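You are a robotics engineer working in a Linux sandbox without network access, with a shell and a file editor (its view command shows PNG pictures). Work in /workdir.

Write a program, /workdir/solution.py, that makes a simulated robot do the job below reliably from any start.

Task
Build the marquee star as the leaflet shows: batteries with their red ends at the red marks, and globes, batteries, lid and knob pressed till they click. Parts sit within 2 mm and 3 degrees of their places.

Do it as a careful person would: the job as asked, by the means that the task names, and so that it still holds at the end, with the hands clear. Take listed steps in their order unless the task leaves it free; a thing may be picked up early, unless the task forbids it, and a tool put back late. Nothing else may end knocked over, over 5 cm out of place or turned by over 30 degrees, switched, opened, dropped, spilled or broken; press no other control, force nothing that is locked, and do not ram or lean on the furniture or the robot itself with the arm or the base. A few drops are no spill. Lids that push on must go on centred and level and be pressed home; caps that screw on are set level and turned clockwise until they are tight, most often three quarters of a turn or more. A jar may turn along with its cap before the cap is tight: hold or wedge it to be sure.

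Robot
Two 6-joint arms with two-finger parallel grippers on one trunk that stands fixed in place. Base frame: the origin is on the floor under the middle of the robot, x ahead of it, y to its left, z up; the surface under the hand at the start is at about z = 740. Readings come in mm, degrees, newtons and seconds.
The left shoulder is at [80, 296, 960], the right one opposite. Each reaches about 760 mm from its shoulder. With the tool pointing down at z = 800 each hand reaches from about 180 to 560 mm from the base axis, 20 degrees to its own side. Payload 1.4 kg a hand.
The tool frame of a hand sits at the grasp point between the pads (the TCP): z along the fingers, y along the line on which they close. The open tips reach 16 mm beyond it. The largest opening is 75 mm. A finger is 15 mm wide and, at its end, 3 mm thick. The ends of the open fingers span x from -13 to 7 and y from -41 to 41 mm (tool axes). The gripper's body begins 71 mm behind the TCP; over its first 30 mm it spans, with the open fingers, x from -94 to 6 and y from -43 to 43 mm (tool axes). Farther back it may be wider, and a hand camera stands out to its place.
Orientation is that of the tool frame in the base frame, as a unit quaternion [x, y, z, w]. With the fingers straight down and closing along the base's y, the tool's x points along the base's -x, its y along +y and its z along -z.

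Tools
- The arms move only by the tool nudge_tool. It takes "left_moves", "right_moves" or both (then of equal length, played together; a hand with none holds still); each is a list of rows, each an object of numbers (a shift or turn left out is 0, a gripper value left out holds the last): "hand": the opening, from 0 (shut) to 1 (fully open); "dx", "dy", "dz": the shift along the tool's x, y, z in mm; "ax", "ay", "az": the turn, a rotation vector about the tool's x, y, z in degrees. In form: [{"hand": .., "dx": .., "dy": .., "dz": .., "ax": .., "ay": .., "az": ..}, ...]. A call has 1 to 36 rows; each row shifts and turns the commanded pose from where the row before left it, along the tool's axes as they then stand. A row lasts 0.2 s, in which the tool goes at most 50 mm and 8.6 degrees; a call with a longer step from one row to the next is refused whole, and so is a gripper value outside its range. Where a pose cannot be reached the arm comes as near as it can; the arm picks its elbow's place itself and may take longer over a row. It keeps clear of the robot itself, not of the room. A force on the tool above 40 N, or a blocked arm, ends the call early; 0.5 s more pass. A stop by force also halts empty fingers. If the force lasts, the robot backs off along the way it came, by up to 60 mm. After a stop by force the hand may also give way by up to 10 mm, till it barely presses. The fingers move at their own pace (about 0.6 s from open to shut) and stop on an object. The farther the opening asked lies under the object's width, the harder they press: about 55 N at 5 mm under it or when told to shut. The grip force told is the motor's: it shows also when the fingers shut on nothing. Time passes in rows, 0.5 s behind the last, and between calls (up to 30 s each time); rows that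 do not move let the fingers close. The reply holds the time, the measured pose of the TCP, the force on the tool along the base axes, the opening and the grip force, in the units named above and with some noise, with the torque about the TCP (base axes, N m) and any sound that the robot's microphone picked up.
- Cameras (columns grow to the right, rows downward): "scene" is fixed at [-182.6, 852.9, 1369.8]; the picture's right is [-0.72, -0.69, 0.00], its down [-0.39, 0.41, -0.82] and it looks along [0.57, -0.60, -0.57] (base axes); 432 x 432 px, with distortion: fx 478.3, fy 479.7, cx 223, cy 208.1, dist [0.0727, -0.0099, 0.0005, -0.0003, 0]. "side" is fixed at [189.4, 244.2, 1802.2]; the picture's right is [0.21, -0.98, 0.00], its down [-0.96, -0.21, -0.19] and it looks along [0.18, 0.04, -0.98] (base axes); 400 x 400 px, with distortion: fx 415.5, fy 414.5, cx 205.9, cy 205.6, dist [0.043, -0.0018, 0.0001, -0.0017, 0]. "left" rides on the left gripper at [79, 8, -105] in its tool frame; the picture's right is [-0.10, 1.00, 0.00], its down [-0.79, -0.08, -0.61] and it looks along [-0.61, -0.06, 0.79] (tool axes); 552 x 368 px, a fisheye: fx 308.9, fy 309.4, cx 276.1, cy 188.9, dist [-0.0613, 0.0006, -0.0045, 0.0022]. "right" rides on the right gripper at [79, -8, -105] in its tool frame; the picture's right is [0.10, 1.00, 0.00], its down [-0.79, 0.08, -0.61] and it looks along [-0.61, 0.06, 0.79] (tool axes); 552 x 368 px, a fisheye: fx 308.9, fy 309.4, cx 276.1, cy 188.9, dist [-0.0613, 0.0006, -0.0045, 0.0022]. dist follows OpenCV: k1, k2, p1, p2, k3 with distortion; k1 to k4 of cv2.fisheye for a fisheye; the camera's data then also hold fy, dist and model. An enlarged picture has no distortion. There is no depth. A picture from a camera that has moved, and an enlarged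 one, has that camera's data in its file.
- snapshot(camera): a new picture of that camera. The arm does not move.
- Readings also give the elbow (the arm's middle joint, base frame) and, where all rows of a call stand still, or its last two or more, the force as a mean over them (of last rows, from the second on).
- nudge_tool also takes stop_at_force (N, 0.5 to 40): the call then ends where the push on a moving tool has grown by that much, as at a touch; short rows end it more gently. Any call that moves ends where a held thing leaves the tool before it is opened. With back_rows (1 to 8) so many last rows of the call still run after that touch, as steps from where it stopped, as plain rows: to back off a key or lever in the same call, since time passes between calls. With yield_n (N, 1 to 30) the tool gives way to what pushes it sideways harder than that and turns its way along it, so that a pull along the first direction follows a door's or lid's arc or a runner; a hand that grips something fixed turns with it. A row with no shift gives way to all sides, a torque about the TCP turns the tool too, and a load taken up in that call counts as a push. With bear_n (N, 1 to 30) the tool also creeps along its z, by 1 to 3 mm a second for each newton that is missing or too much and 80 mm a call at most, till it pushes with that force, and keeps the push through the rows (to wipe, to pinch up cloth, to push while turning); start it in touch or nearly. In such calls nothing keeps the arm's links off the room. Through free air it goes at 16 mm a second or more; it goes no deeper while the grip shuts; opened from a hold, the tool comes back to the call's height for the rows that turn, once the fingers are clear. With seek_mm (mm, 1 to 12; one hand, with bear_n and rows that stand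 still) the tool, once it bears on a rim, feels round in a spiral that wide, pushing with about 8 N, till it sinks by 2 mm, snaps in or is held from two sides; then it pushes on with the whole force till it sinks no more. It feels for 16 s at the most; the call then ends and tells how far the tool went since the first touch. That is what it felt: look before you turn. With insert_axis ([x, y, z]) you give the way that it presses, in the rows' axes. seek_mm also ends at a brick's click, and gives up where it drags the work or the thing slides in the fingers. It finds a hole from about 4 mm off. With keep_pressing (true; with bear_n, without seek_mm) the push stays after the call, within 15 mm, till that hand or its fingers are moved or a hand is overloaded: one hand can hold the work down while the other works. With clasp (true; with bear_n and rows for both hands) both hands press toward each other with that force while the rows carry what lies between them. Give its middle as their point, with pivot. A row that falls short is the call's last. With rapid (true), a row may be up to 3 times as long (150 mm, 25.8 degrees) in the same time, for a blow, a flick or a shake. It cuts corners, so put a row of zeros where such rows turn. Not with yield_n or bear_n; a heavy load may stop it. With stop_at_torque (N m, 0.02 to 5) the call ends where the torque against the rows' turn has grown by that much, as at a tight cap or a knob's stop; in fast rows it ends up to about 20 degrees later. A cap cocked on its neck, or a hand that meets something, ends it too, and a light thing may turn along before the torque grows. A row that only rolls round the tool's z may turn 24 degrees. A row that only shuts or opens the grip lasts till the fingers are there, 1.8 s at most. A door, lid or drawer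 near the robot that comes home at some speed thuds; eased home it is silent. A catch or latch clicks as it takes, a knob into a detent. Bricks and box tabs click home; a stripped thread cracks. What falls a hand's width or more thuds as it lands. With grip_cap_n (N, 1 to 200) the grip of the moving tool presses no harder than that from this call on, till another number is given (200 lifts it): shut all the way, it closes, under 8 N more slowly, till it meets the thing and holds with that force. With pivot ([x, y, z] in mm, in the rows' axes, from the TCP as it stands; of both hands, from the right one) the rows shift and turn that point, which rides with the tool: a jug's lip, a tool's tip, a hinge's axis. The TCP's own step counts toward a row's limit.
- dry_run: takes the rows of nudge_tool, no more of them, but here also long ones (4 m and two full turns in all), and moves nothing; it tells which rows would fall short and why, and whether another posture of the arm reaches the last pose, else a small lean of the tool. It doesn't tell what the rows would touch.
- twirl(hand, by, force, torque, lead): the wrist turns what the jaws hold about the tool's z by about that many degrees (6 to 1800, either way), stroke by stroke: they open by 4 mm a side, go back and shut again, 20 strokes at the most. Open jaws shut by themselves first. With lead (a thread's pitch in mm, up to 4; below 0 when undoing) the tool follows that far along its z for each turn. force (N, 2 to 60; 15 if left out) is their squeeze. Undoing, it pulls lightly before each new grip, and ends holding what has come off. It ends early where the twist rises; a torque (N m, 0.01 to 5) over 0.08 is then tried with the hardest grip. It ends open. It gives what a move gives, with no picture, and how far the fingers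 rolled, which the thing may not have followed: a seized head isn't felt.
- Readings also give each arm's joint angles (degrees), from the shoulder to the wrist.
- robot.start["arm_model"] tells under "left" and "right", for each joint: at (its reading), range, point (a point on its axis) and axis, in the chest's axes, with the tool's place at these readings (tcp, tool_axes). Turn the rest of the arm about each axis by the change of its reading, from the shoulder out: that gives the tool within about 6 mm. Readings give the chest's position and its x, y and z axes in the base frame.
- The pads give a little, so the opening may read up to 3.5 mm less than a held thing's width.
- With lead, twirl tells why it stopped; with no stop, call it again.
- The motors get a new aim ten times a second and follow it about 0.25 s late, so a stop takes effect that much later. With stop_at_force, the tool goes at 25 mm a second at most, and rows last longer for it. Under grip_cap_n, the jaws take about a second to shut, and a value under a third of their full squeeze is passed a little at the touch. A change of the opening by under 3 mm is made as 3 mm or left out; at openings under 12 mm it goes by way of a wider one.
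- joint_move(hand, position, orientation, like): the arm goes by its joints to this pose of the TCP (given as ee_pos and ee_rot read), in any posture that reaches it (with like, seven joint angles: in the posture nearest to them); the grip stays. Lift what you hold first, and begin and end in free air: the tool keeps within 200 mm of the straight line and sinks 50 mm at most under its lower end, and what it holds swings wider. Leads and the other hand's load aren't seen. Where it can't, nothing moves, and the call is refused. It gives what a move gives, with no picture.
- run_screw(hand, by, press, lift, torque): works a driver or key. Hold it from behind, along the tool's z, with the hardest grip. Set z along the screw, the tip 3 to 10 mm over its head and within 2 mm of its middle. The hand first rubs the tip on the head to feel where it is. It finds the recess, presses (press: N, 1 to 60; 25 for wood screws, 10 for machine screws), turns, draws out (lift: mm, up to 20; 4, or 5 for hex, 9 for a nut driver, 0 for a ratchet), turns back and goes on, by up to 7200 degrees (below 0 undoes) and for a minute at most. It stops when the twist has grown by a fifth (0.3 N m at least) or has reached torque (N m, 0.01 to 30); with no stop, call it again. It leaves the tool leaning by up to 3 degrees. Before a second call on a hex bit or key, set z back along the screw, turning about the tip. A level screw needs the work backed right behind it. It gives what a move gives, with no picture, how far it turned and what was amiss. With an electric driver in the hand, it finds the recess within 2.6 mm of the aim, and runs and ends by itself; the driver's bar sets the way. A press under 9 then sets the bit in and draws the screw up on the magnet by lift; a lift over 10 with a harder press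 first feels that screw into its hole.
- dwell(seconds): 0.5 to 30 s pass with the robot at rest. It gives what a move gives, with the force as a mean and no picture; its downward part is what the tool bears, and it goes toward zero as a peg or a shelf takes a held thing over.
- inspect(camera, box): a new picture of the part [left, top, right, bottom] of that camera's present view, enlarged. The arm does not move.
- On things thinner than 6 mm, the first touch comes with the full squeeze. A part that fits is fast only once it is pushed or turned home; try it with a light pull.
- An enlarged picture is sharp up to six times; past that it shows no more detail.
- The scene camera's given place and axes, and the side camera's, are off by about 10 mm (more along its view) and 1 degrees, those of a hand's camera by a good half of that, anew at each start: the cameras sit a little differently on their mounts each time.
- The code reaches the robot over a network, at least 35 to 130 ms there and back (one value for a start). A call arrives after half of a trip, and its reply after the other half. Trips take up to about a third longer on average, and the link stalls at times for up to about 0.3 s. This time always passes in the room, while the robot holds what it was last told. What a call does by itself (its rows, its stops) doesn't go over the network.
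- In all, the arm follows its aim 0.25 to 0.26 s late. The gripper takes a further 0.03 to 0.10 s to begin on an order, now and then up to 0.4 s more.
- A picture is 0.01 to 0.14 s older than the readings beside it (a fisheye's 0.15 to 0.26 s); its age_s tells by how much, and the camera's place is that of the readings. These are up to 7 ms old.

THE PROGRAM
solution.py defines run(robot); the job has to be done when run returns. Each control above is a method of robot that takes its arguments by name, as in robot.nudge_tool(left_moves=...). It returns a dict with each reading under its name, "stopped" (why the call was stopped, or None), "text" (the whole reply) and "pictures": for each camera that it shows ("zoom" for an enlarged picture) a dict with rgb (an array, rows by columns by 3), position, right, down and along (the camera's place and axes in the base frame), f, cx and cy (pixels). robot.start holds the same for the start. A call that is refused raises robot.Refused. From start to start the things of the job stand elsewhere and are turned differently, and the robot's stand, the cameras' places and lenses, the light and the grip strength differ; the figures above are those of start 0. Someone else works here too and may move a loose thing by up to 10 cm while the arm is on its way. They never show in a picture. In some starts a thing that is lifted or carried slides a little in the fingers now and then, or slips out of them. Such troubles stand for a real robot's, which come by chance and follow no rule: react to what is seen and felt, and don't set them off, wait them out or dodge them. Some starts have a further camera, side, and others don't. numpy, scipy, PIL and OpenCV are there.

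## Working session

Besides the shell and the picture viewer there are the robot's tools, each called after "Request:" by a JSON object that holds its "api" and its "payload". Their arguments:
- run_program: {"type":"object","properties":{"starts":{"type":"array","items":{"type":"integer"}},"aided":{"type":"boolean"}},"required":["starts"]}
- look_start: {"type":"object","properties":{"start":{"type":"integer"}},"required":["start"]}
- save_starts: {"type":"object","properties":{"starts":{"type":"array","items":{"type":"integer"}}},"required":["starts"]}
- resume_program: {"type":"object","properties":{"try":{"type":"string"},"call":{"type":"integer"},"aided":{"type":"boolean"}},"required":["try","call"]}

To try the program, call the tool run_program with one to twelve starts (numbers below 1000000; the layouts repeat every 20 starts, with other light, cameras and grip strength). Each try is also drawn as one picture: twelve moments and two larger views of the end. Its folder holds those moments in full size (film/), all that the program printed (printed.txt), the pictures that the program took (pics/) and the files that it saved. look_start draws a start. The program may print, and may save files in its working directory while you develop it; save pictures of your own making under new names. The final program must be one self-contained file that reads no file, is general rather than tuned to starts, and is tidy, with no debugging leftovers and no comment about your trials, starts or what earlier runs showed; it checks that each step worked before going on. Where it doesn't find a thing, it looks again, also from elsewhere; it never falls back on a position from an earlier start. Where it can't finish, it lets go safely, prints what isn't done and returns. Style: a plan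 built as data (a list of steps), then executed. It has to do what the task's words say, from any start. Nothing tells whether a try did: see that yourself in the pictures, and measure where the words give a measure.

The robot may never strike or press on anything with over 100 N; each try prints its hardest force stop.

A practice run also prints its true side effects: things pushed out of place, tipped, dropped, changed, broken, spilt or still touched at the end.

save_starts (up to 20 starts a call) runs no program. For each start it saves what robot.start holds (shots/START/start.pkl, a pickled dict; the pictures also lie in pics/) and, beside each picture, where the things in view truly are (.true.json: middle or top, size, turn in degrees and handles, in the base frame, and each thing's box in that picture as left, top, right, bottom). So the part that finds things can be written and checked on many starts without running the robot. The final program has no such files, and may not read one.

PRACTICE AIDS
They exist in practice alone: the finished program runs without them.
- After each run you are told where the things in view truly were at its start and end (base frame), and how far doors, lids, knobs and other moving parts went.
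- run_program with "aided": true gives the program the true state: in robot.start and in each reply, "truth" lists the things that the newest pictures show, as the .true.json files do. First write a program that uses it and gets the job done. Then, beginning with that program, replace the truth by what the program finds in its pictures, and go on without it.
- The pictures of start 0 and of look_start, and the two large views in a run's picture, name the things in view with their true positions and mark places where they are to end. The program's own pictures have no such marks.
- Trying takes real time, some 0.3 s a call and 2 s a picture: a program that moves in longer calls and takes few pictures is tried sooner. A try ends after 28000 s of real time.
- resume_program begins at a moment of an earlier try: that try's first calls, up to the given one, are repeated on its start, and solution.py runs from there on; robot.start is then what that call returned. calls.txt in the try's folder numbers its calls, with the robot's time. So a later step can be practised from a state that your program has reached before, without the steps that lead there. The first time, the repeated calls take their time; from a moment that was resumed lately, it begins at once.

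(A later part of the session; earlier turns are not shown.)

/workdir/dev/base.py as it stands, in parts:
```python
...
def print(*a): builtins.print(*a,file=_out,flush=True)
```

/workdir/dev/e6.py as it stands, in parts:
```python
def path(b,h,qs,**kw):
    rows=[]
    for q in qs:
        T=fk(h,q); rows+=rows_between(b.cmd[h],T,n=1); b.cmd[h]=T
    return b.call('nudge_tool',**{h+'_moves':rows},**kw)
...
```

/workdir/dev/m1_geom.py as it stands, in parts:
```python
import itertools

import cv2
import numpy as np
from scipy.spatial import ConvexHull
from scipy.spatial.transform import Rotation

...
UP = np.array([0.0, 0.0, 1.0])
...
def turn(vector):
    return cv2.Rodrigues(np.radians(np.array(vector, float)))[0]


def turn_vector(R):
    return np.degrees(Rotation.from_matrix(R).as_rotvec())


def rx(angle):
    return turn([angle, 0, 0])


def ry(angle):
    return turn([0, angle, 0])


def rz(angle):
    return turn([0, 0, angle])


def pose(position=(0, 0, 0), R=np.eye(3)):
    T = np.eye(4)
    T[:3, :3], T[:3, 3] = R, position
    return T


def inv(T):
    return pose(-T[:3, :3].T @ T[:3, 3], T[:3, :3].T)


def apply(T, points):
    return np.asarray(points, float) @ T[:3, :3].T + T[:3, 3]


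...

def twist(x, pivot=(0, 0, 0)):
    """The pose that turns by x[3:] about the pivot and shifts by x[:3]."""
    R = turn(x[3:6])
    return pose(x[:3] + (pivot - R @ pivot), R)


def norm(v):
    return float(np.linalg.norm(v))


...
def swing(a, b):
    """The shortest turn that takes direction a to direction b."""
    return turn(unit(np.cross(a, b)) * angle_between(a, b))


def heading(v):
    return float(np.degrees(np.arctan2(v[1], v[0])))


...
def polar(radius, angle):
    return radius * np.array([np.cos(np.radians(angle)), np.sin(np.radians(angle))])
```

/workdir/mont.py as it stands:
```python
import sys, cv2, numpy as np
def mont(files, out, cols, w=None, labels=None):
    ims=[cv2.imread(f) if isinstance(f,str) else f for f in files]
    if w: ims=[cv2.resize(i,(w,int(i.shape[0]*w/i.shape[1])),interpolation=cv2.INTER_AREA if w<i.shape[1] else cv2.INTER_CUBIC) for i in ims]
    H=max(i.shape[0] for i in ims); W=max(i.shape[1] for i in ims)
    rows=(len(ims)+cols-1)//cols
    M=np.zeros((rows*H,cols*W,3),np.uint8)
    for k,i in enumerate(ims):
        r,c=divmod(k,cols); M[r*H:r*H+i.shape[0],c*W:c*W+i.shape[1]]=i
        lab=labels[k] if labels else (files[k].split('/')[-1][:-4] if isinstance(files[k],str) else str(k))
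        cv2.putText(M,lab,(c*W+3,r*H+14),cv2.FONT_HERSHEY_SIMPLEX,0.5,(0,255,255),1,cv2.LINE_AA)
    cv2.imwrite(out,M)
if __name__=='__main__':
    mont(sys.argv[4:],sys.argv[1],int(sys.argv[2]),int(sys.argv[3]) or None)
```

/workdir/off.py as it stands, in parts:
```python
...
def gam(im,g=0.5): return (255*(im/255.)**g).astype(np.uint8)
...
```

```bash
cd /workdir; cat > t.py <<'E'
exec(open('off.py').read())
from collections import defaultdict
D=defaultdict(list); ims=[]
def feat(c): t=np.log(np.asarray(c,float)+6); return np.stack([t[...,0]-t[...,1],t[...,2]-t[...,1],t[...,1]],-1)
for s in range(20):
  for cam in('left','right'):
    im=cv2.imread(f'shots/{s}/pics/000_{cam}.png')[:,:,::-1]
    F=feat(im).reshape(-1,3); m=(F[:,1]<-0.15)&(F[:,1]>-0.7)&(abs(F[:,0]-0.12)<0.2)&(F[:,2]>4)
    tab=np.median(F[m],0); D['table'].append(tab)
    for t in json.load(open(f'shots/{s}/pics/000_{cam}.true.json'))['things']:
        l,u,r,b=t['box']
        if l<0 or u<0 or r>551 or b>367: continue
        # true box centre
        cx,cy=(l+r)//2,(u+b)//2; n=t['name']; k=max(1,(r-l)//6)
        if n in('white globe','pink globe','dimmer knob','battery lid','star backboard'): c=im[cy-k:cy+k+1,cx-k:cx+k+1]
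        elif n in('globe tray','glitter liner'): c=im[cy-2*k:cy+2*k,cx-2*k:cx+2*k]
        else: continue
        f=np.median(feat(c).reshape(-1,3),0)
        if f[2]-tab[2]<-1.3 and n not in('battery lid',): continue
        D[n].append(f); D[n+' rel'].append(f-tab)
    if cam=='right': ims.append(gam(im[:,:,::-1],0.8))
for k,v in D.items():
    v=np.array(v); print('%-20s'%k,len(v),*[np.percentile(v[:,i],[0,10,50,90,100]) for i in range(3)])
mont(ims[:12],'v/a.png',4,450,[str(i) for i in range(12)])
E
python t.py
```

```text
Traceback (most recent call last):
  File "/workdir/t.py", line 11, in <module>
    l,u,r,b=t['box']
            ~^^^^^^^
KeyError: 'box'
```

View /workdir/v/a.png

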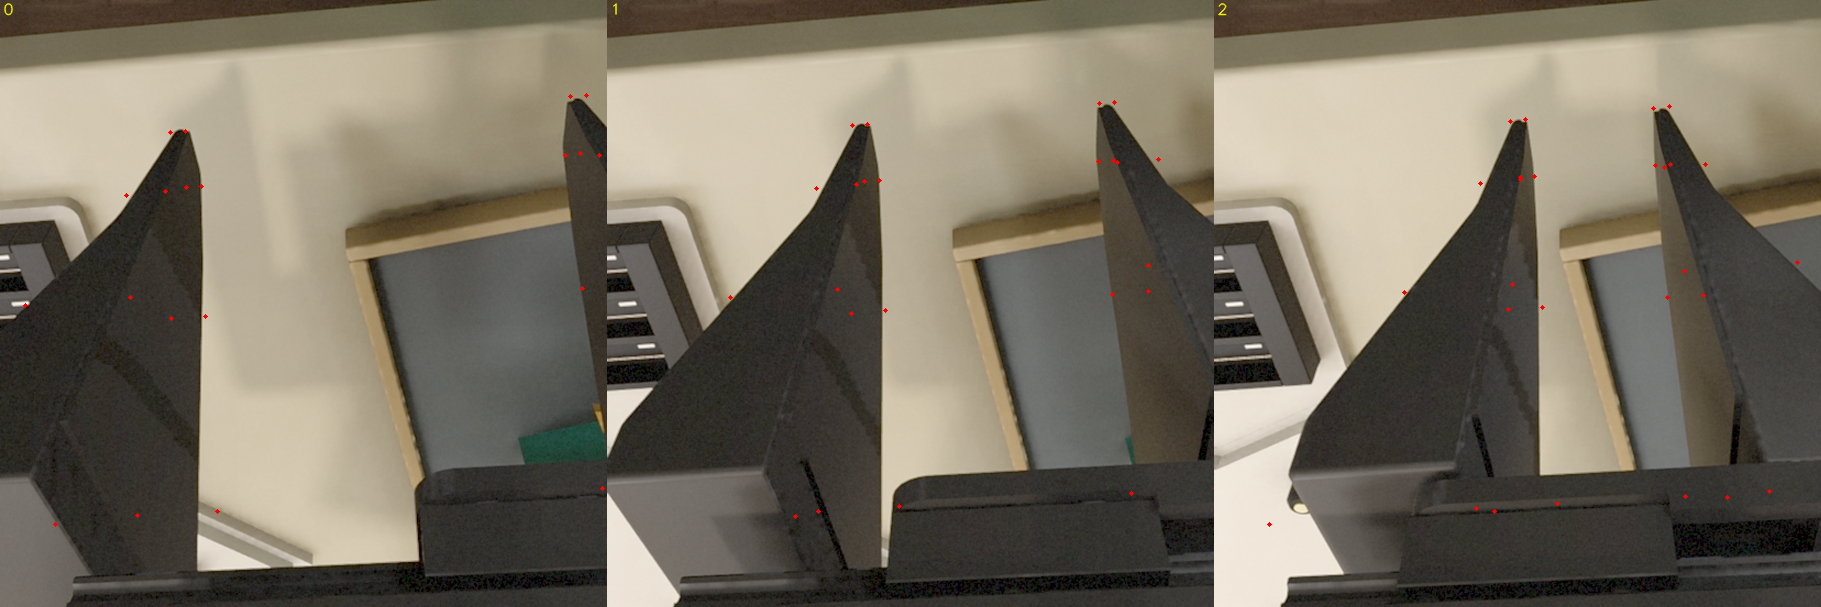

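```bash
cd /workdir; echo "if os.path.exists('v/a.png'): os.remove('v/a.png')" >> off.py; sed -i "s/        l,u,r,b=t\['box'\]/        if 'box' not in t: continue\n        l,u,r,b=t['box']/" t.py; python t.py
```

```text
table                40 [0.04 0.08 0.12 0.15 0.18] [-0.31 -0.3  -0.27 -0.23 -0.2 ] [4.81 4.88 5.07 5.24 5.37]
star backboard       28 [0.03 0.05 0.09 0.12 0.13] [-0.19 -0.16 -0.12 -0.1  -0.06] [4.7  4.85 4.97 5.26 5.34]
star backboard rel   28 [-0.05 -0.05 -0.03 -0.02 -0.02] [0.11 0.12 0.14 0.16 0.17] [-0.29 -0.26 -0.07  0.06  0.13]
glitter liner        11 [0.34 0.35 0.38 0.4  0.42] [-1.39 -1.39 -1.27 -1.22 -1.15] [4.45 4.52 4.67 4.8  4.82]
glitter liner rel    11 [0.21 0.23 0.25 0.29 0.29] [-1.1  -1.09 -1.   -0.96 -0.86] [-0.48 -0.41 -0.36 -0.29 -0.27]
pink globe           72 [0.5  0.63 0.72 0.83 0.97] [0.01 0.08 0.14 0.17 0.28] [3.83 4.35 4.6  4.82 5.06]
pink globe rel       72 [0.36 0.53 0.6  0.71 0.84] [0.32 0.35 0.39 0.44 0.52] [-1.15 -0.7  -0.48 -0.29 -0.1 ]
white globe          95 [-0.01  0.02  0.08  0.11  0.14] [-0.2  -0.15 -0.11 -0.08 -0.05] [4.64 5.06 5.28 5.45 5.56]
white globe rel      95 [-0.13 -0.06 -0.04 -0.02 -0.  ] [0.08 0.11 0.14 0.19 0.23] [-0.35  0.03  0.21  0.37  0.45]
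battery lid          37 [0.03 0.05 0.13 0.16 0.22] [-0.22 -0.17 -0.11 -0.06  0.  ] [2.56 2.94 3.33 3.75 4.08]
battery lid rel      37 [-0.06 -0.03 -0.    0.04  0.07] [0.07 0.09 0.16 0.19 0.24] [-2.6  -2.19 -1.82 -1.28 -1.1 ]
dimmer knob          32 [0.48 0.5  0.59 0.77 0.84] [-0.09  0.    0.03  0.07  0.1 ] [3.87 4.05 4.61 4.9  4.93]
dimmer knob rel      32 [0.35 0.4  0.48 0.63 0.7 ] [0.22 0.26 0.29 0.32 0.33] [-1.2  -1.03 -0.43 -0.3  -0.11]
globe tray           31 [-0.02  0.02  0.06  0.1   0.13] [-0.18 -0.11 -0.08 -0.03  0.02] [4.04 4.17 4.33 4.54 4.81]
globe tray rel       31 [-0.1  -0.08 -0.06 -0.04 -0.02] [0.12 0.16 0.19 0.22 0.23] [-0.91 -0.84 -0.71 -0.53 -0.38]
```

View /workdir/v/a.png

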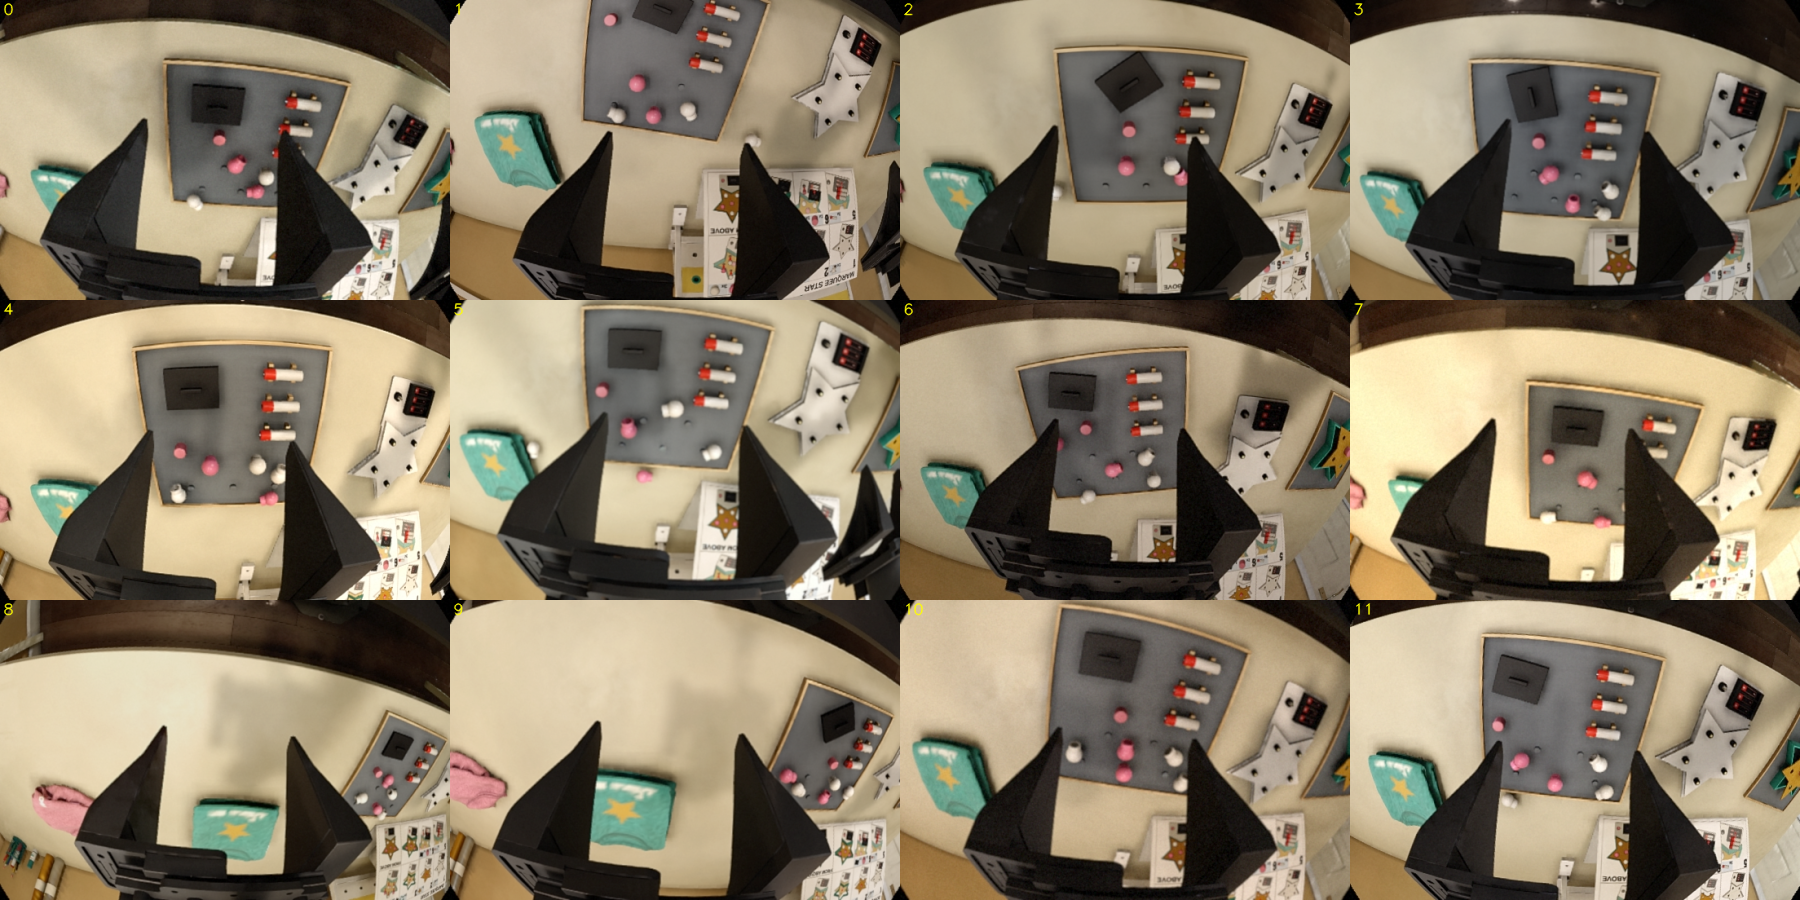

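```bash
cd /workdir; cat > dev/m2_solids.py <<'E'
# ----------------------------------------------------------------------------
# Convex solids, of which all things are modelled
# ----------------------------------------------------------------------------

PAINTS = {
    'black': (14, 13, 12), 'board': (150, 138, 121), 'table': (160, 141, 105), 'felt': (66, 62, 57),
    'wood': (165, 122, 65), 'gold': (140, 92, 18), 'teal': (28, 112, 88), 'pink': (170, 72, 84),
    'red': (150, 20, 14), 'white': (196, 181, 162), 'lamp': (180, 160, 105), 'steel': (70, 65, 55),
    'hand': (15, 14, 13),
}


class Solid:
    """The convex hull of some points. Only a traced solid's outline is sought in pictures."""

    def __init__(self, points, paint, traced=True):
        self.points, self.paint, self.traced = np.array(points, float), paint, traced
        self.planes = np.unique(ConvexHull(self.points).equations.round(6), axis=0)
        self.middle = (self.points.min(0) + self.points.max(0)) / 2
        self.radius = np.linalg.norm(self.points - self.middle, axis=1).max()

    def corners(self, eye):
        return self.points

    def depths(self, eyes, rays):
        """How far along each unit ray the solid begins; inf where it is missed."""
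        slope = rays @ self.planes[:, :3].T
        t = -(eyes @ self.planes[:, :3].T + self.planes[:, 3]) / np.where(np.abs(slope) < 1e-9, 1e-9, slope)
        enter = np.where(slope <= -1e-9, t, -np.inf).max(-1)
        leave = np.where(slope > -1e-9, t, np.inf).min(-1)
        return np.where((enter < leave) & (enter > 0), enter, np.inf)


class Ball:
    def __init__(self, radius, paint):
        self.middle, self.radius, self.paint, self.traced = np.zeros(3), radius, paint, True
        self.points = radius * np.array([p for p in itertools.product((-1, 0, 1), repeat=3) if any(p)], float)
        self.points *= radius / np.linalg.norm(self.points, axis=1, keepdims=True)

    def corners(self, eye):
        share = self.radius / norm(eye)
        rim = np.c_[polar(self.radius * np.sqrt(max(1 - share ** 2, 0)), np.arange(0, 360, 3.0)).T,
                    np.full(120, self.radius * share)]
        return rim @ swing(UP, eye + 1e-6).T

    def depths(self, eyes, rays):
        along = -(rays * eyes).sum(-1)
        square = along ** 2 - (eyes * eyes).sum(-1) + self.radius ** 2
        return np.where((square > 0) & (along > 0), along - np.sqrt(np.abs(square)), np.inf)


def prism(outline, bottom, top, paint, traced=True):
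    return Solid([(x, y, z) for x, y in outline for z in (bottom, top)], paint, traced)


def block(xs, ys, zs, paint, traced=True):
    return Solid(list(itertools.product(xs, ys, zs)), paint, traced)


def lathe(profile, paint, place=np.eye(4), traced=True):
    """A round solid about z from (radius, height) pairs."""
    rings = [(*polar(r, a), z) for r, z in profile for a in np.arange(0, 360, 9.0)]
    return Solid(apply(place, rings), paint, traced)


def star(tip, notch, bottom, top, paint):
    return [prism([(0, 0), polar(notch, a - 36), polar(tip, a), polar(notch, a + 36)], bottom, top, paint)
            for a in STAR_POINTS]


STAR_POINTS = (90, 162, 18, 234, 306)


E
cat > dev/m3_vision.py <<'E'
# ----------------------------------------------------------------------------
# Pictures: the outlines of the models are fitted to the edges in them
# ----------------------------------------------------------------------------

class View:
    """A picture with its lens. Points are given in the camera's frame (right, down, along)."""

    def __init__(self, picture):
        self.image = np.asarray(picture['rgb'], np.float32)
        self.size = np.array(self.image.shape[1::-1])
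        self.focal = np.array([picture['f'], picture.get('fy', picture['f'])])
        self.centre = np.array([picture['cx'], picture['cy']])
        self.fisheye = picture.get('model') == 'fisheye'
        self.bend = picture.get('dist', np.zeros(4))

    def stretch(self, angle):
        return angle * (1 + sum(k * angle ** (2 * i + 2) for i, k in enumerate(self.bend[:4])))

    def project(self, points):
        points = np.asarray(points, float)
        if self.fisheye:
            off = np.hypot(points[..., :1], points[..., 1:2]) + 1e-9
            flat = points[..., :2] / off * self.stretch(np.minimum(np.arctan2(off, points[..., 2:]), 1.3))
        else:
            flat = points[..., :2] / np.maximum(points[..., 2:], 1e-3)
        return flat * self.focal + self.centre

    def rays(self, pixels):
        flat = (np.asarray(pixels, float) - self.centre) / self.focal
        off = np.hypot(flat[..., :1], flat[..., 1:]) + 1e-9
        table = np.linspace(0, 1.3, 300)
        angle = np.interp(off, self.stretch(table), table) if self.fisheye else np.arctan(off)
        return np.concatenate([flat / off * np.sin(angle), np.cos(angle)], -1)

    def holds(self, pixels, margin=0.0):
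        inside = ((pixels >= margin) & (pixels <= self.size - 1 - margin)).all(-1)
        return inside & (np.linalg.norm((pixels - self.centre) / self.focal, axis=-1) < 0.93 if self.fisheye else True)

    def colours(self, pixels):
        grid = pixels.astype(np.float32)
        return cv2.remap(self.image, grid[..., 0], grid[..., 1], cv2.INTER_LINEAR, borderMode=cv2.BORDER_REPLICATE)


def cast(bodies, rays):
    """For each ray, the number of the first solid met among all bodies' solids, or -1."""
    nearest, first, number = np.full(len(rays), np.inf), np.full(len(rays), -1), 0
    for solids, place in bodies:
        eye, local = inv(place)[:3, 3], rays @ place[:3, :3]
        to = np.array([solid.middle for solid in solids]) - eye
        reached = (to @ local.T) ** 2 >= ((to * to).sum(1) - [solid.radius ** 2 for solid in solids])[:, None]
        for i in np.flatnonzero(reached.any(1)):
            near = np.flatnonzero(reached[i])
            depth = solids[i].depths(eye, local[near])
            closer = depth < nearest[near]
            nearest[near[closer]], first[near[closer]] = depth[closer], number + i
        number += len(solids)
    return first


def trace(view, solid, place, spacing):
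    """Points along a solid's outline (its own frame), their pixels and the outward normals there."""
    corners = solid.corners(inv(place)[:3, 3])
    seen = apply(place, corners)
    if seen[:, 2].min() < 3:
        return np.zeros((0, 3)), np.zeros((0, 2)), np.zeros((0, 2))
    flat = seen[:, :2] / seen[:, 2:] * view.focal[0]
    ring = cv2.convexHull(flat.astype(np.float32), returnPoints=False)[:, 0]
    after = np.roll(ring, -1)
    lengths = np.linalg.norm(flat[after] - flat[ring], axis=1) + 1e-9
    ends = np.cumsum(lengths)
    count = int(np.clip(ends[-1] / spacing, 8, 600))
    at = (np.arange(count) + 0.5) * ends[-1] / count
    side = np.searchsorted(ends, at)
    a, b = ring[side], after[side]
    share = 1 - (ends[side] - at) / lengths[side]
    share = share * seen[a, 2] / (share * seen[a, 2] + (1 - share) * seen[b, 2])
    points = corners[a] + share[:, None] * (corners[b] - corners[a])
    pixels = view.project(apply(place, points))
    tangent = view.project(apply(place, points + 1e-3 * (corners[b] - corners[a]))) - pixels
    normals = np.c_[tangent[:, 1], -tangent[:, 0]] / (np.linalg.norm(tangent, axis=1)[:, None] + 1e-15)
    keep = view.holds(pixels, 3)
    return points[keep], pixels[keep], normals[keep]


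def tone(colours):
    return np.log(np.asarray(colours, np.float32) + 12)


def likeness(steps, expected):
    """How well steps of tone (last axis: the colours) match the expected one, from 0 to 1.

    The more two paints differ in hue, the less it counts which of them is lit more brightly.
    """
    light = expected.mean(-1, keepdims=True)
    hue = np.linalg.norm(expected - light, axis=-1, keepdims=True)
    dimming = 1 - np.clip(np.abs(light) / (2.5 * hue + 1e-6), 0.2, 1)
    steps, expected = steps - dimming * steps.mean(-1, keepdims=True), expected - dimming * light
    size = np.linalg.norm(expected, axis=-1)
    agree = np.maximum((steps * expected).sum(-1), 0) / size
    strength = agree / size * (agree / (np.linalg.norm(steps, axis=-1) + 1e-6)) ** 3
    return strength / (strength + 0.35)


class Outline:
    """The visible edges of a model, each with the step of tone that is expected across it."""

    def __init__(self, view, solids, place, others=(), backdrop='table', spacing=4.0):
        traced = [(i, *trace(view, s, place, spacing)) for i, s in enumerate(solids) if s.traced]
        owner = np.concatenate([np.full(len(t[1]), t[0]) for t in traced])
        points, pixels, normals = (np.concatenate([t[k] for t in traced]) for k in (1, 2, 3))
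        bodies = [(solids, place), *others]
        paints = np.array([s.paint for body, _ in bodies for s in body] + [backdrop])
        probes = pixels + np.array([-2.2, -0.3, 0.3, 2.2])[:, None, None] * normals
        deep, inner, outer, far = cast(bodies, view.rays(probes.reshape(-1, 2))).reshape(4, -1)
        tones = tone([PAINTS[p] for p in paints])
        steps = tones[inner] - tones[outer]
        keep = ((inner == owner) & (paints[deep] == paints[inner]) & (paints[far] == paints[outer])
                & (np.linalg.norm(steps, axis=1) > 0.12))
        self.view, self.owner, self.steps = view, owner[keep], steps[keep]
        self.points, self.pixels, self.normals = points[keep], pixels[keep], normals[keep]

    def __len__(self):
        return len(self.points)

    def profiles(self, reach):
        """Colours across each edge, and how well each offset looks like the expected step."""
        offsets = np.arange(-reach - 4, reach + 5.0)
        across = self.pixels[:, None] + offsets[:, None] * self.normals[:, None]
        along = (self.normals[:, ::-1] * [1, -1])[:, None]
        colours = sum(self.view.colours(across + k * along) for k in (-1.5, 0, 1.5)) / 3
        t = tone(colours)
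        steps = (t[:, 1:-7] + t[:, 2:-6] + t[:, 3:-5] - t[:, 5:-3] - t[:, 6:-2] - t[:, 7:-1]) / 3
        return colours, likeness(steps, self.steps[:, None]) * self.view.holds(across[:, 4:-4], 1)

    def find(self, reach):
        """The offset of the best edge along each normal, to a fraction of a pixel, and its quality."""
        colours, score = self.profiles(reach)
        offsets, rows = np.arange(-reach, reach + 1.0), np.arange(len(self))
        peaks = (score >= np.roll(score, 1, 1)) & (score >= np.roll(score, -1, 1))
        best = np.argmax(score * peaks * np.exp(-0.5 * (offsets / (0.8 * reach)) ** 2), axis=1)
        near = colours[rows[:, None], best[:, None] + np.arange(1, 8)] ** EDGE_GAMMA
        rise = np.einsum('nlc,nc->nl', np.diff(near, axis=1), near[:, -2] - near[:, 1])
        rise = np.maximum(rise - 0.15 * rise.max(1, keepdims=True), 1e-9)
        return offsets[best] + rise @ np.arange(-2.5, 3) / rise.sum(1), score[rows, best]

    def best_shift(self, reach):
        """The shift of the whole outline, within reach pixels, that meets the most edges."""
        pace = max(1, reach // 24)
        score = self.profiles(int(1.5 * reach) + 1)[1]
        score = cv2.dilate(score.astype(np.float32), np.ones((1, 2 * max(pace, reach // 12) + 1)))
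        grid = np.arange(-reach, reach + 1, pace)
        shifts = np.stack(np.meshgrid(grid, grid), -1).reshape(-1, 2)
        columns = np.rint(self.normals @ shifts.T).astype(int) + score.shape[1] // 2
        total = np.take_along_axis(score, columns, 1).mean(0) * (1 - 0.1 * (shifts ** 2).sum(1) / reach ** 2)
        return shifts[np.argmax(total)]


EDGE_GAMMA = 1.0


class Fit:
    """A model's pose, found in a picture from a guess that may be off by reach (mm).

    spread says how far it may shift (mm) and turn (degrees) along the given axes. share is the part of the
    expected edges that the picture bears out, length how much edge there was to see (mm).
    """

    def __init__(self, view, camera, solids, guess, spread, others=(), reach=4.0, axes=np.eye(3)):
        self.place, self.share, self.length = guess, 0.0, 0.0
        back = inv(camera)
        others = [(body, back @ place) for body, place in others]
        outline = Outline(view, solids, back @ guess, others)
        if len(outline) < 10:
            return
        self.frame = pose(apply(guess, outline.points.mean(0)), axes)
        before, after = back @ self.frame, inv(self.frame) @ guess
        middle = before[:3, 3]
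        scale = view.focal[0] / norm(middle)
        prior, x = np.diag(1 / np.array(spread, float) ** 2), np.zeros(6)
        reach = int(np.clip(reach * scale, 3, 160))
        if reach > 8:
            aim = view.rays(view.project(middle) + outline.best_shift(reach)) * norm(middle)
            x[:3] = before[:3, :3].T @ (aim - middle)
            reach = max(6, reach // 2)
        for reach in (reach, max(4, reach // 2), max(4, reach // 4), 3):
            outline = Outline(view, solids, before @ twist(x) @ after, others)
            if len(outline) < 10:
                return
            offsets, quality = outline.find(reach)
            targets = outline.pixels + offsets[:, None] * outline.normals
            worth = np.clip((quality - 0.15) / 0.4, 0, 1) * min(1.0, 60 / len(outline))

            def misses(x):
                pixels = view.project(apply(before @ twist(x) @ after, outline.points))
                return ((pixels - targets) * outline.normals).sum(1)

            slopes = np.array([(misses(x + e) - misses(x - e)) / 0.02 for e in 0.01 * np.eye(6)]).T
            for width in reach * np.array([0.6, 0.4, 0.3, 0.25]):
                miss = misses(x)
                weight = worth / (1 + (miss / width) ** 2) ** 2 / (0.3 + 0.08 * reach) ** 2
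                stiffness = slopes.T @ (weight[:, None] * slopes) + prior
                x = x - np.linalg.solve(stiffness, slopes.T @ (weight * miss) + prior @ x)
        self.place, self.outline, self.targets = self.frame @ twist(x) @ after, outline, targets
        self.good = (np.abs(misses(x)) < max(1.3, 0.25 * scale)) & (quality > 0.2)
        self.share, self.length = float(self.good.mean()), 4.0 * len(outline) / scale
        self.covariance = np.linalg.inv(stiffness)


def scan(view, camera, solids, period, floor, backdrop, hidden, count):
    """Likely poses of a model that lies level anywhere in the picture, by laying its plan over a plan view."""
    size = max(norm(s.middle[:2]) + s.radius for s in solids)
    cell = float(np.clip(size / 30, 1.3, 4.0))
    above = View({'rgb': np.zeros((1000, 1000, 3)), 'f': 1e4, 'cx': 500, 'cy': 500})
    plan = Outline(above, solids, pose([0, 0, 5e3], rx(180)), backdrop=backdrop, spacing=max(4, size / 4))
    low = plan.points[:, 2] < plan.points[:, 2].min() + 25
    points, normals, steps = plan.points[low], plan.normals[low] * [1, -1], plan.steps[low]
    height = floor + points[:, 2].mean()

    corner = np.maximum(camera[:2, 3] - 520, WORKTOP[0])
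    shape = ((np.minimum(camera[:2, 3] + 520, WORKTOP[1]) - corner) / cell).astype(int)
    ground = np.concatenate([corner + cell * np.moveaxis(np.indices(shape), 0, -1), np.full((*shape, 1), height)], -1)
    pixels = view.project(apply(inv(camera), ground))
    clear = view.holds(pixels, 2)
    clear[clear] = ~hidden[tuple(pixels[clear].astype(int).T[::-1])]
    if not clear.any():
        return []
    window = tuple(slice(i.min(), i.max() + 1) for i in np.nonzero(clear))
    ground, pixels, clear = ground[window], pixels[window], cv2.erode(clear[window].astype(np.uint8), np.ones((5, 5)))
    tones = cv2.GaussianBlur(tone(view.colours(pixels)), (0, 0), 1.2)
    slopes = [cv2.Sobel(tones, -1, *order, scale=0.45) for order in ((0, 1), (1, 0))]
    pad = int(size / cell) + 2
    expected, sort = np.unique(steps.round(3), axis=0, return_inverse=True)

    @functools.cache
    def field(kind, eighth):
        dx, dy = polar(1, 22.5 * eighth).astype(np.float32)
        return np.pad(likeness(-dx * slopes[0] - dy * slopes[1], expected[kind]) * clear, pad)

    yaws = np.linspace(0, period, int(np.ceil(period / max(4, 170 * cell / size))), endpoint=False) if period else [0]
    scores = np.zeros((len(yaws), *clear.shape), np.float32)
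    for score, yaw in zip(scores, yaws):
        R = rz(yaw)[:2, :2]
        for (i, j), normal, kind in zip(np.rint(points[:, :2] @ R.T / cell).astype(int) + pad, normals @ R.T, sort):
            score += field(kind, round(heading(normal) / 22.5) % 16)[i:i + len(clear), j:j + clear.shape[1]]
    best = scores.max(0) / len(points)
    peaks = np.argwhere((best >= cv2.dilate(best, np.ones((9, 9)))) & (best > 0.12))
    peaks = sorted(peaks, key=lambda p: -best[tuple(p)])[:count]
    return [(best[i, j], pose([*ground[i, j, :2], floor], rz(yaws[scores[:, i, j].argmax()]))) for i, j in peaks]


E
cat > dev/m4_models.py <<'E'
# ----------------------------------------------------------------------------
# The things of the job and the hand (mm)
# ----------------------------------------------------------------------------

TABLE = 740.0
WORKTOP = np.array([[100.0, -750.0], [850.0, 900.0]])
FELT = 6.0
SOCKETS = [polar(54, a) for a in STAR_POINTS]
SLOTS = [(-14, y) for y in (-109, -127, -145)]
SHAFT = (45.9, -126.8)


def backboard():
    """x across the star, y toward its top point; the battery box lies below the star, its red marks toward +x."""
    solids = star(108.3, 57.4, 2.7, 3, 'board') + star(99.7, 52.9, 3, 9.4, 'board')
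    solids += [prism([(-56, -70), (64, -70), (64, -155), (62.5, -158.4), (59, -159.8), (-51, -159.8), (-54.5, -158.4),
                      (-56, -155)], 2.7, 3, 'board'),
               block((-50, 50), (-71, -40), (2.7, 3), 'board')]
    for at in SOCKETS:
        solids += [lathe([(5.8, 9.4), (5.8, 17.8), (4.7, 19.8)], 'black', pose([*at, 0])),
                   lathe([(2.26, 19), (2.26, 22.2)], 'lamp', pose([*at, 0]))]
    xs, ys = np.array([-48.9, 20.9]), np.array([-155.2, -98.5])
    solids.append(block(xs, ys, (3, 5.6), 'black'))
    for end, inward in enumerate((1, -1)):
        solids += [block((xs[end], xs[end] + 8.9 * inward), ys, (3, 14), 'black'),
                   block(xs, (ys[end], ys[end] + 2.9 * inward), (3, 14), 'black'),
                   block(xs, (-127 + 8 * inward, -127 + 10 * inward), (3, 12), 'black', False)]
    for _, y in SLOTS:
        solids.append(block((-6.1, 6.2), (y - 5.2, y + 5.2), (5, 5.7), 'red'))
        solids += [block((x - dx, x + dx), (y - dy, y + dy), (5, 5.75), 'white')
                   for x, dx, dy in ((0, 3.1, 0.6), (0, 0.6, 3.1), (-30.4, 3, 0.6))]
    return solids + [lathe([(7.9, 3), (7.9, 9.2)], 'black', pose([*SHAFT, 0])),
                     lathe([(3, 9), (3, 20), (2, 22)], 'black', pose([*SHAFT, 0]), False)]


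def tray(fittings):
    edges = [block(xs, ys, (0, 12), 'wood') for k in (-1, 1)
             for xs, ys in (((124 * k, 130 * k), (-140, 140)), ((-130, 130), (134 * k, 140 * k)))]
    return [block((-124, 124), (-134, 134), (0, FELT - 1.5), 'felt', False)] + edges + fittings


def parts_tray():
    pegs = [lathe([(4.5, 4), (4.5, 11)], 'felt', pose([x, y, 0]), False)
            for x, y in ((-70, 95), (0, 95), (70, 95), (-35, 40), (35, 40))]
    cradles = [block((x - 3, x + 3), (y - 11.5, y + 11.5), (4, 18), 'wood', False)
               for x in (-74, -46) for y in (-99, -55, -11)]
    return tray(pegs + cradles)


def liner():
    holes = [lathe([(7.6, 2), (7.6, 2.55)], 'black', pose([*at, 0]), False) for at in SOCKETS]
    return star(99.4, 52.6, 0, 2.5, 'gold') + holes + [lathe([(12, 2.5), (12, 17.5), (10.8, 19)], 'pink')]


def rim():
    return [prism([polar(107.8, a), polar(57.3, a + k), polar(53.8, a + k), polar(101.3, a)], 0, 26, 'teal')
            for a in STAR_POINTS for k in (-36, 36)]


def globe(paint):
    return [Ball(12, paint), lathe([(8.7, -6), (8.7, -17.2)], paint)]


def battery():
    along = pose(R=ry(90))
    return [lathe([(7.1, -25), (7.1, 9.8)], 'white', along), lathe([(7.1, 9.8), (7.1, 23.5)], 'red', along),
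            lathe([(2.6, 23.5), (2.6, 25)], 'steel', along, False)]


def lid():
    return [block((-35, 35), (-28.5, 28.5), (0, 8.3), 'black'), block((-13, 13), (-3, 3), (8, 18), 'black')]


def knob():
    return [lathe([(9, 0), (9, 14.7), (7.7, 16)], 'pink')]


def leaflet():
    return [Solid([(x, y, z) for x in (-210, 210) for y, z in ((0, 0), (3, 0), (134, 265), (137, 265))], 'white')]


def finger(side):
    """A finger whose pad lies at y = 0, from its sections: z, the ends in x, the pad and the back in y."""
    sections = [(16.1, -7.1, 6.5, -0.15, 2.3), (-5, -25.5, 6.5, 0.3, 6.2), (-30, -53, 6.5, 0, 16),
                (-44, -94, 6.5, 0, 25), (-65, -94, 6.5, 0, 25)]
    rings = [[(x, side * y, z) for x in (x0, x1) for y in (y0, y1)] for z, x0, x1, y0, y1 in sections]
    return [Solid(a + b, 'hand', a is rings[0]) for a, b in zip(rings, rings[1:])]


FINGERS = {side: finger(side) for side in (-1, 1)}
PALM = [block((-94, 8), (-45, 45), (-100, -50), 'hand', False)]


def hand_bodies(tool, width):
    return [(FINGERS[side], tool @ pose([0, side * width / 2, 0])) for side in (-1, 1)] + [(PALM, tool)]


E
python - <<'E'
s=open('/workdir/dev/m1_geom.py').read()
s=s.replace("import itertools\n","import functools\nimport itertools\n").replace("from scipy.spatial import ConvexHull\n","from scipy.optimize import least_squares\nfrom scipy.spatial import ConvexHull\n")
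old=s[s.index("def twist("):s.index("def norm(")]
s=s.replace(old,'''def twist(x):
    """The pose that shifts by x[:3] and turns by x[3:]."""
    return pose(x[:3], turn(x[3:6]))


def untwist(T):
    return np.r_[T[:3, 3], turn_vector(T[:3, :3])]


''')
open('/workdir/dev/m1_geom.py','w').write(s.rstrip()+'\n\n\n')
E
cp off.py off_old.py; cat > off.py <<'E'
import json,glob,pickle,os,time,sys
for f in sorted(glob.glob('dev/m[0-9]*.py')): exec(compile(open(f).read(),f,'exec'))
from mont import mont
np.set_printoptions(precision=2, suppress=True, linewidth=200)
if os.path.exists('v/a.png'): os.remove('v/a.png')
def loadpic(f):
    d=json.load(open(f[:-4]+'.json')); d={k:(np.array(v) if isinstance(v,list) else v) for k,v in d.items()}
    d['rgb']=cv2.imread(f)[:,:,::-1].copy(); return d
def campose(p): return pose(p['position'],Rotation.from_matrix(np.array([p[k] for k in('right','down','along')]).T).as_matrix())
def rd(r,h): return pose(r[h+'_ee_pos'],Rotation.from_quat(r[h+'_ee_rot']).as_matrix())
def gam(im,g=0.5): return (255*(im/255.)**g).astype(np.uint8)
def draw(view,camera,fits,s=1.0,g=0.7):
    im=cv2.resize(gam(view.image,g)[:,:,::-1],None,fx=s,fy=s,interpolation=cv2.INTER_CUBIC)
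    for f in fits:
        if f.length:
            for u,ok in zip(view.project(apply(inv(camera)@f.place,f.outline.points)),f.good): cv2.circle(im,tuple(np.int32((u+.5)*s*8-4)),6,(0,255,0) if ok else (0,0,255),-1,cv2.LINE_AA,3)
    return im
def truth(s):
    th={}
    for f in glob.glob(f'shots/{s}/pics/*.true.json'):
        for x in json.load(open(f))['things']: th[(x['name'],tuple(x['centre']))]=x
    return list(th.values())
E
cat > t.py <<'E'
exec(open('off.py').read())
K={'board':(backboard(),360,740,['table'],'star backboard'),'tray':(parts_tray(),180,740,['table'],'globe tray'),'liner':(liner(),72,769,['felt'],'glitter liner'),
'pink':([Ball(12,'pink')],0,758,['felt','table'],'pink globe'),'white':([Ball(12,'white')],0,758,['felt','table'],'white globe'),'battery':(battery(),360,760,['felt'],'battery'),'lid':(lid(),180,746,['felt'],'battery lid'),'knob':(knob(),0,746,['felt'],'dimmer knob'),
'leaflet':(leaflet(),360,740,['table'],'marquee leaflet'),'shirt':([block((-95,95),(-115,115),(0,42),'teal')],180,740,['table'],'folded teal t-shirt')}
for s in (1,5,7):
    h='right'; st=pickle.load(open(f'shots/{s}/start.pkl','rb')); p=loadpic(f'shots/{s}/pics/000_{h}.png'); v=View(p); C=campose(p); T=rd(st,h)
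    px=np.moveaxis(np.indices((92,138)),0,-1)[...,::-1].reshape(-1,2)*4+1.5
    hid=(cast([(b,inv(C)@q) for b,q in hand_bodies(T,75)],v.rays(px))>=0).reshape(92,138).astype(np.uint8); hid=cv2.resize(cv2.dilate(hid,np.ones((5,5))),(552,368))>0
    th=truth(s)
    for k,(S,per,fl,bd,name) in K.items():
        t0=time.time(); R=[r for b in bd for r in scan(v,C,S,per,fl,b,hid,4)]; R.sort(key=lambda r:-r[0])
        tt=[t for t in th if t['name']==name]
        print(s,k,'%.1fs'%(time.time()-t0),[f'{sc:.2f}:{P[0,3]:.0f},{P[1,3]:.0f},{heading(P[:3,0]):.0f}' for sc,P in R[:5]],'TRUE',[(*map(int,t['centre'][:2]),int(t['yaw'])) for t in tt])
E
python t.py
```

```text
1 board 0.5s ['0.30:324,146,-100', '0.15:304,238,-64', '0.15:288,74,-136', '0.14:236,154,92'] TRUE [(324, 160, -97)]
1 tray 0.1s ['0.19:304,-186,84', '0.17:380,-194,84', '0.16:352,-190,84', '0.14:356,186,96'] TRUE [(328, -179, -98)]
1 liner 0.1s [] TRUE [(326, 454, -90)]
1 pink 0.8s ['0.56:347,-225,0', '0.50:403,-197,0', '0.44:246,-272,0', '0.40:399,-195,0', '0.39:246,-272,0'] TRUE [(423, -192, -98), (363, -219, -98)]
1 white 0.8s ['0.73:386,-142,0', '0.71:394,-138,0', '0.59:350,-227,0', '0.59:386,-142,0', '0.58:571,274,0'] TRUE [(469, -4, -16), (426, -255, 151), (411, -135, -60)]
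1 battery 2.0s ['0.66:264,-119,-98', '0.66:307,-125,-98', '0.63:220,-114,-98', '0.42:571,274,65'] TRUE [(239, -106, -98), (282, -112, -98), (326, -118, -98)]
1 lid 0.4s ['0.70:197,175,84', '0.43:200,203,84', '0.39:195,156,84', '0.38:410,-104,174'] TRUE [(244, -188, -111)]
1 knob 0.4s ['0.53:305,-140,0', '0.52:262,-136,0', '0.51:220,-129,0', '0.51:213,156,0'] TRUE [(261, -261, 8)]
1 leaflet 0.1s ['0.58:440,-322,-96', '0.57:440,-286,-96', '0.57:300,302,-172', '0.56:416,-370,84'] TRUE [(644, 127, -87)]
1 shirt 0.1s ['0.26:508,-482,94', '0.22:488,-458,0', '0.22:468,-486,94', '0.21:488,-510,0'] TRUE []
5 board 0.4s ['0.28:356,96,-92', '0.15:324,20,-128', '0.15:364,52,-112', '0.14:268,96,92'] TRUE [(353, 127, -89)]
5 tray 0.1s ['0.18:368,-168,88', '0.13:360,-96,4', '0.13:364,-224,0', '0.13:356,-260,176'] TRUE [(395, -145, -90)]
5 liner 0.1s [] TRUE [(380, 448, -87)]
5 pink 0.8s ['0.53:354,-265,0', '0.44:420,-224,0', '0.41:316,-121,0', '0.39:357,-122,0', '0.38:352,-264,0'] TRUE [(561, -174, 2), (446, -203, 99)]
5 white 0.7s ['0.70:467,-411,0', '0.69:477,-413,0', '0.68:450,-90,0', '0.68:377,-161,0', '0.52:374,-156,0'] TRUE [(482, -61, -147), (512, -393, 83), (404, -137, -161)]
5 battery 1.9s ['0.64:273,-103,-90', '0.64:316,-105,-90', '0.62:357,-106,-90', '0.38:273,-88,90'] TRUE [(296, -85, -90), (340, -85, -90), (384, -85, -90)]
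5 lid 0.4s ['0.74:231,114,90', '0.56:289,-220,90', '0.38:231,136,90', '0.38:263,-220,90'] TRUE [(317, -200, -90)]
5 knob 0.4s ['0.54:316,-122,0', '0.53:273,-120,0', '0.52:357,-123,0', '0.50:246,92,0'] TRUE [(381, -243, -116)]
5 leaflet 0.1s ['0.58:392,204,-136', '0.58:364,180,-136', '0.56:364,264,176', '0.56:428,236,-140'] TRUE [(693, 136, -98)]
5 shirt 0.1s ['0.27:532,-504,90', '0.24:512,-488,0', '0.23:512,-524,0', '0.20:484,-508,94'] TRUE []
7 board 0.4s ['0.18:500,342,-76', '0.14:272,214,140', '0.13:424,310,120', '0.13:248,298,96'] TRUE [(454, 292, -80)]
7 tray 0.1s ['0.19:456,22,88'] TRUE [(458, 13, -91)]
7 liner 0.1s [] TRUE [(438, 594, -83)]
7 pink 0.7s ['0.51:441,-67,0', '0.38:474,-6,0', '0.37:437,-65,0', '0.37:339,292,0', '0.37:350,296,0'] TRUE [(576, 26, -7), (469, -16, -34)]
7 white 0.8s ['0.62:366,110,0', '0.56:485,2,0', '0.55:387,348,0', '0.54:562,-367,0', '0.47:366,111,0'] TRUE [(529, 69, -58), (572, -76, 15), (488, 124, -34)]
7 battery 2.0s ['0.40:363,93,-98', '0.34:368,309,-82', '0.31:354,292,8', '0.30:548,-354,-49'] TRUE [(360, 75, -91), (404, 75, -91), (448, 74, -91)]
7 lid 0.4s ['0.61:351,331,17', '0.53:355,307,17', '0.47:380,-27,90', '0.43:339,308,107'] TRUE [(379, -40, -91)]
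7 knob 0.4s ['0.52:351,292,0', '0.52:334,290,0', '0.51:370,297,0', '0.41:437,-65,0'] TRUE [(433, -78, -45)]
7 leaflet 0.1s ['0.92:244,34,-88', '0.92:244,2,-88', '0.92:244,-42,-88', '0.92:248,-174,-88'] TRUE []
7 shirt 0.1s ['0.14:408,26,0', '0.13:428,6,90'] TRUE []
```

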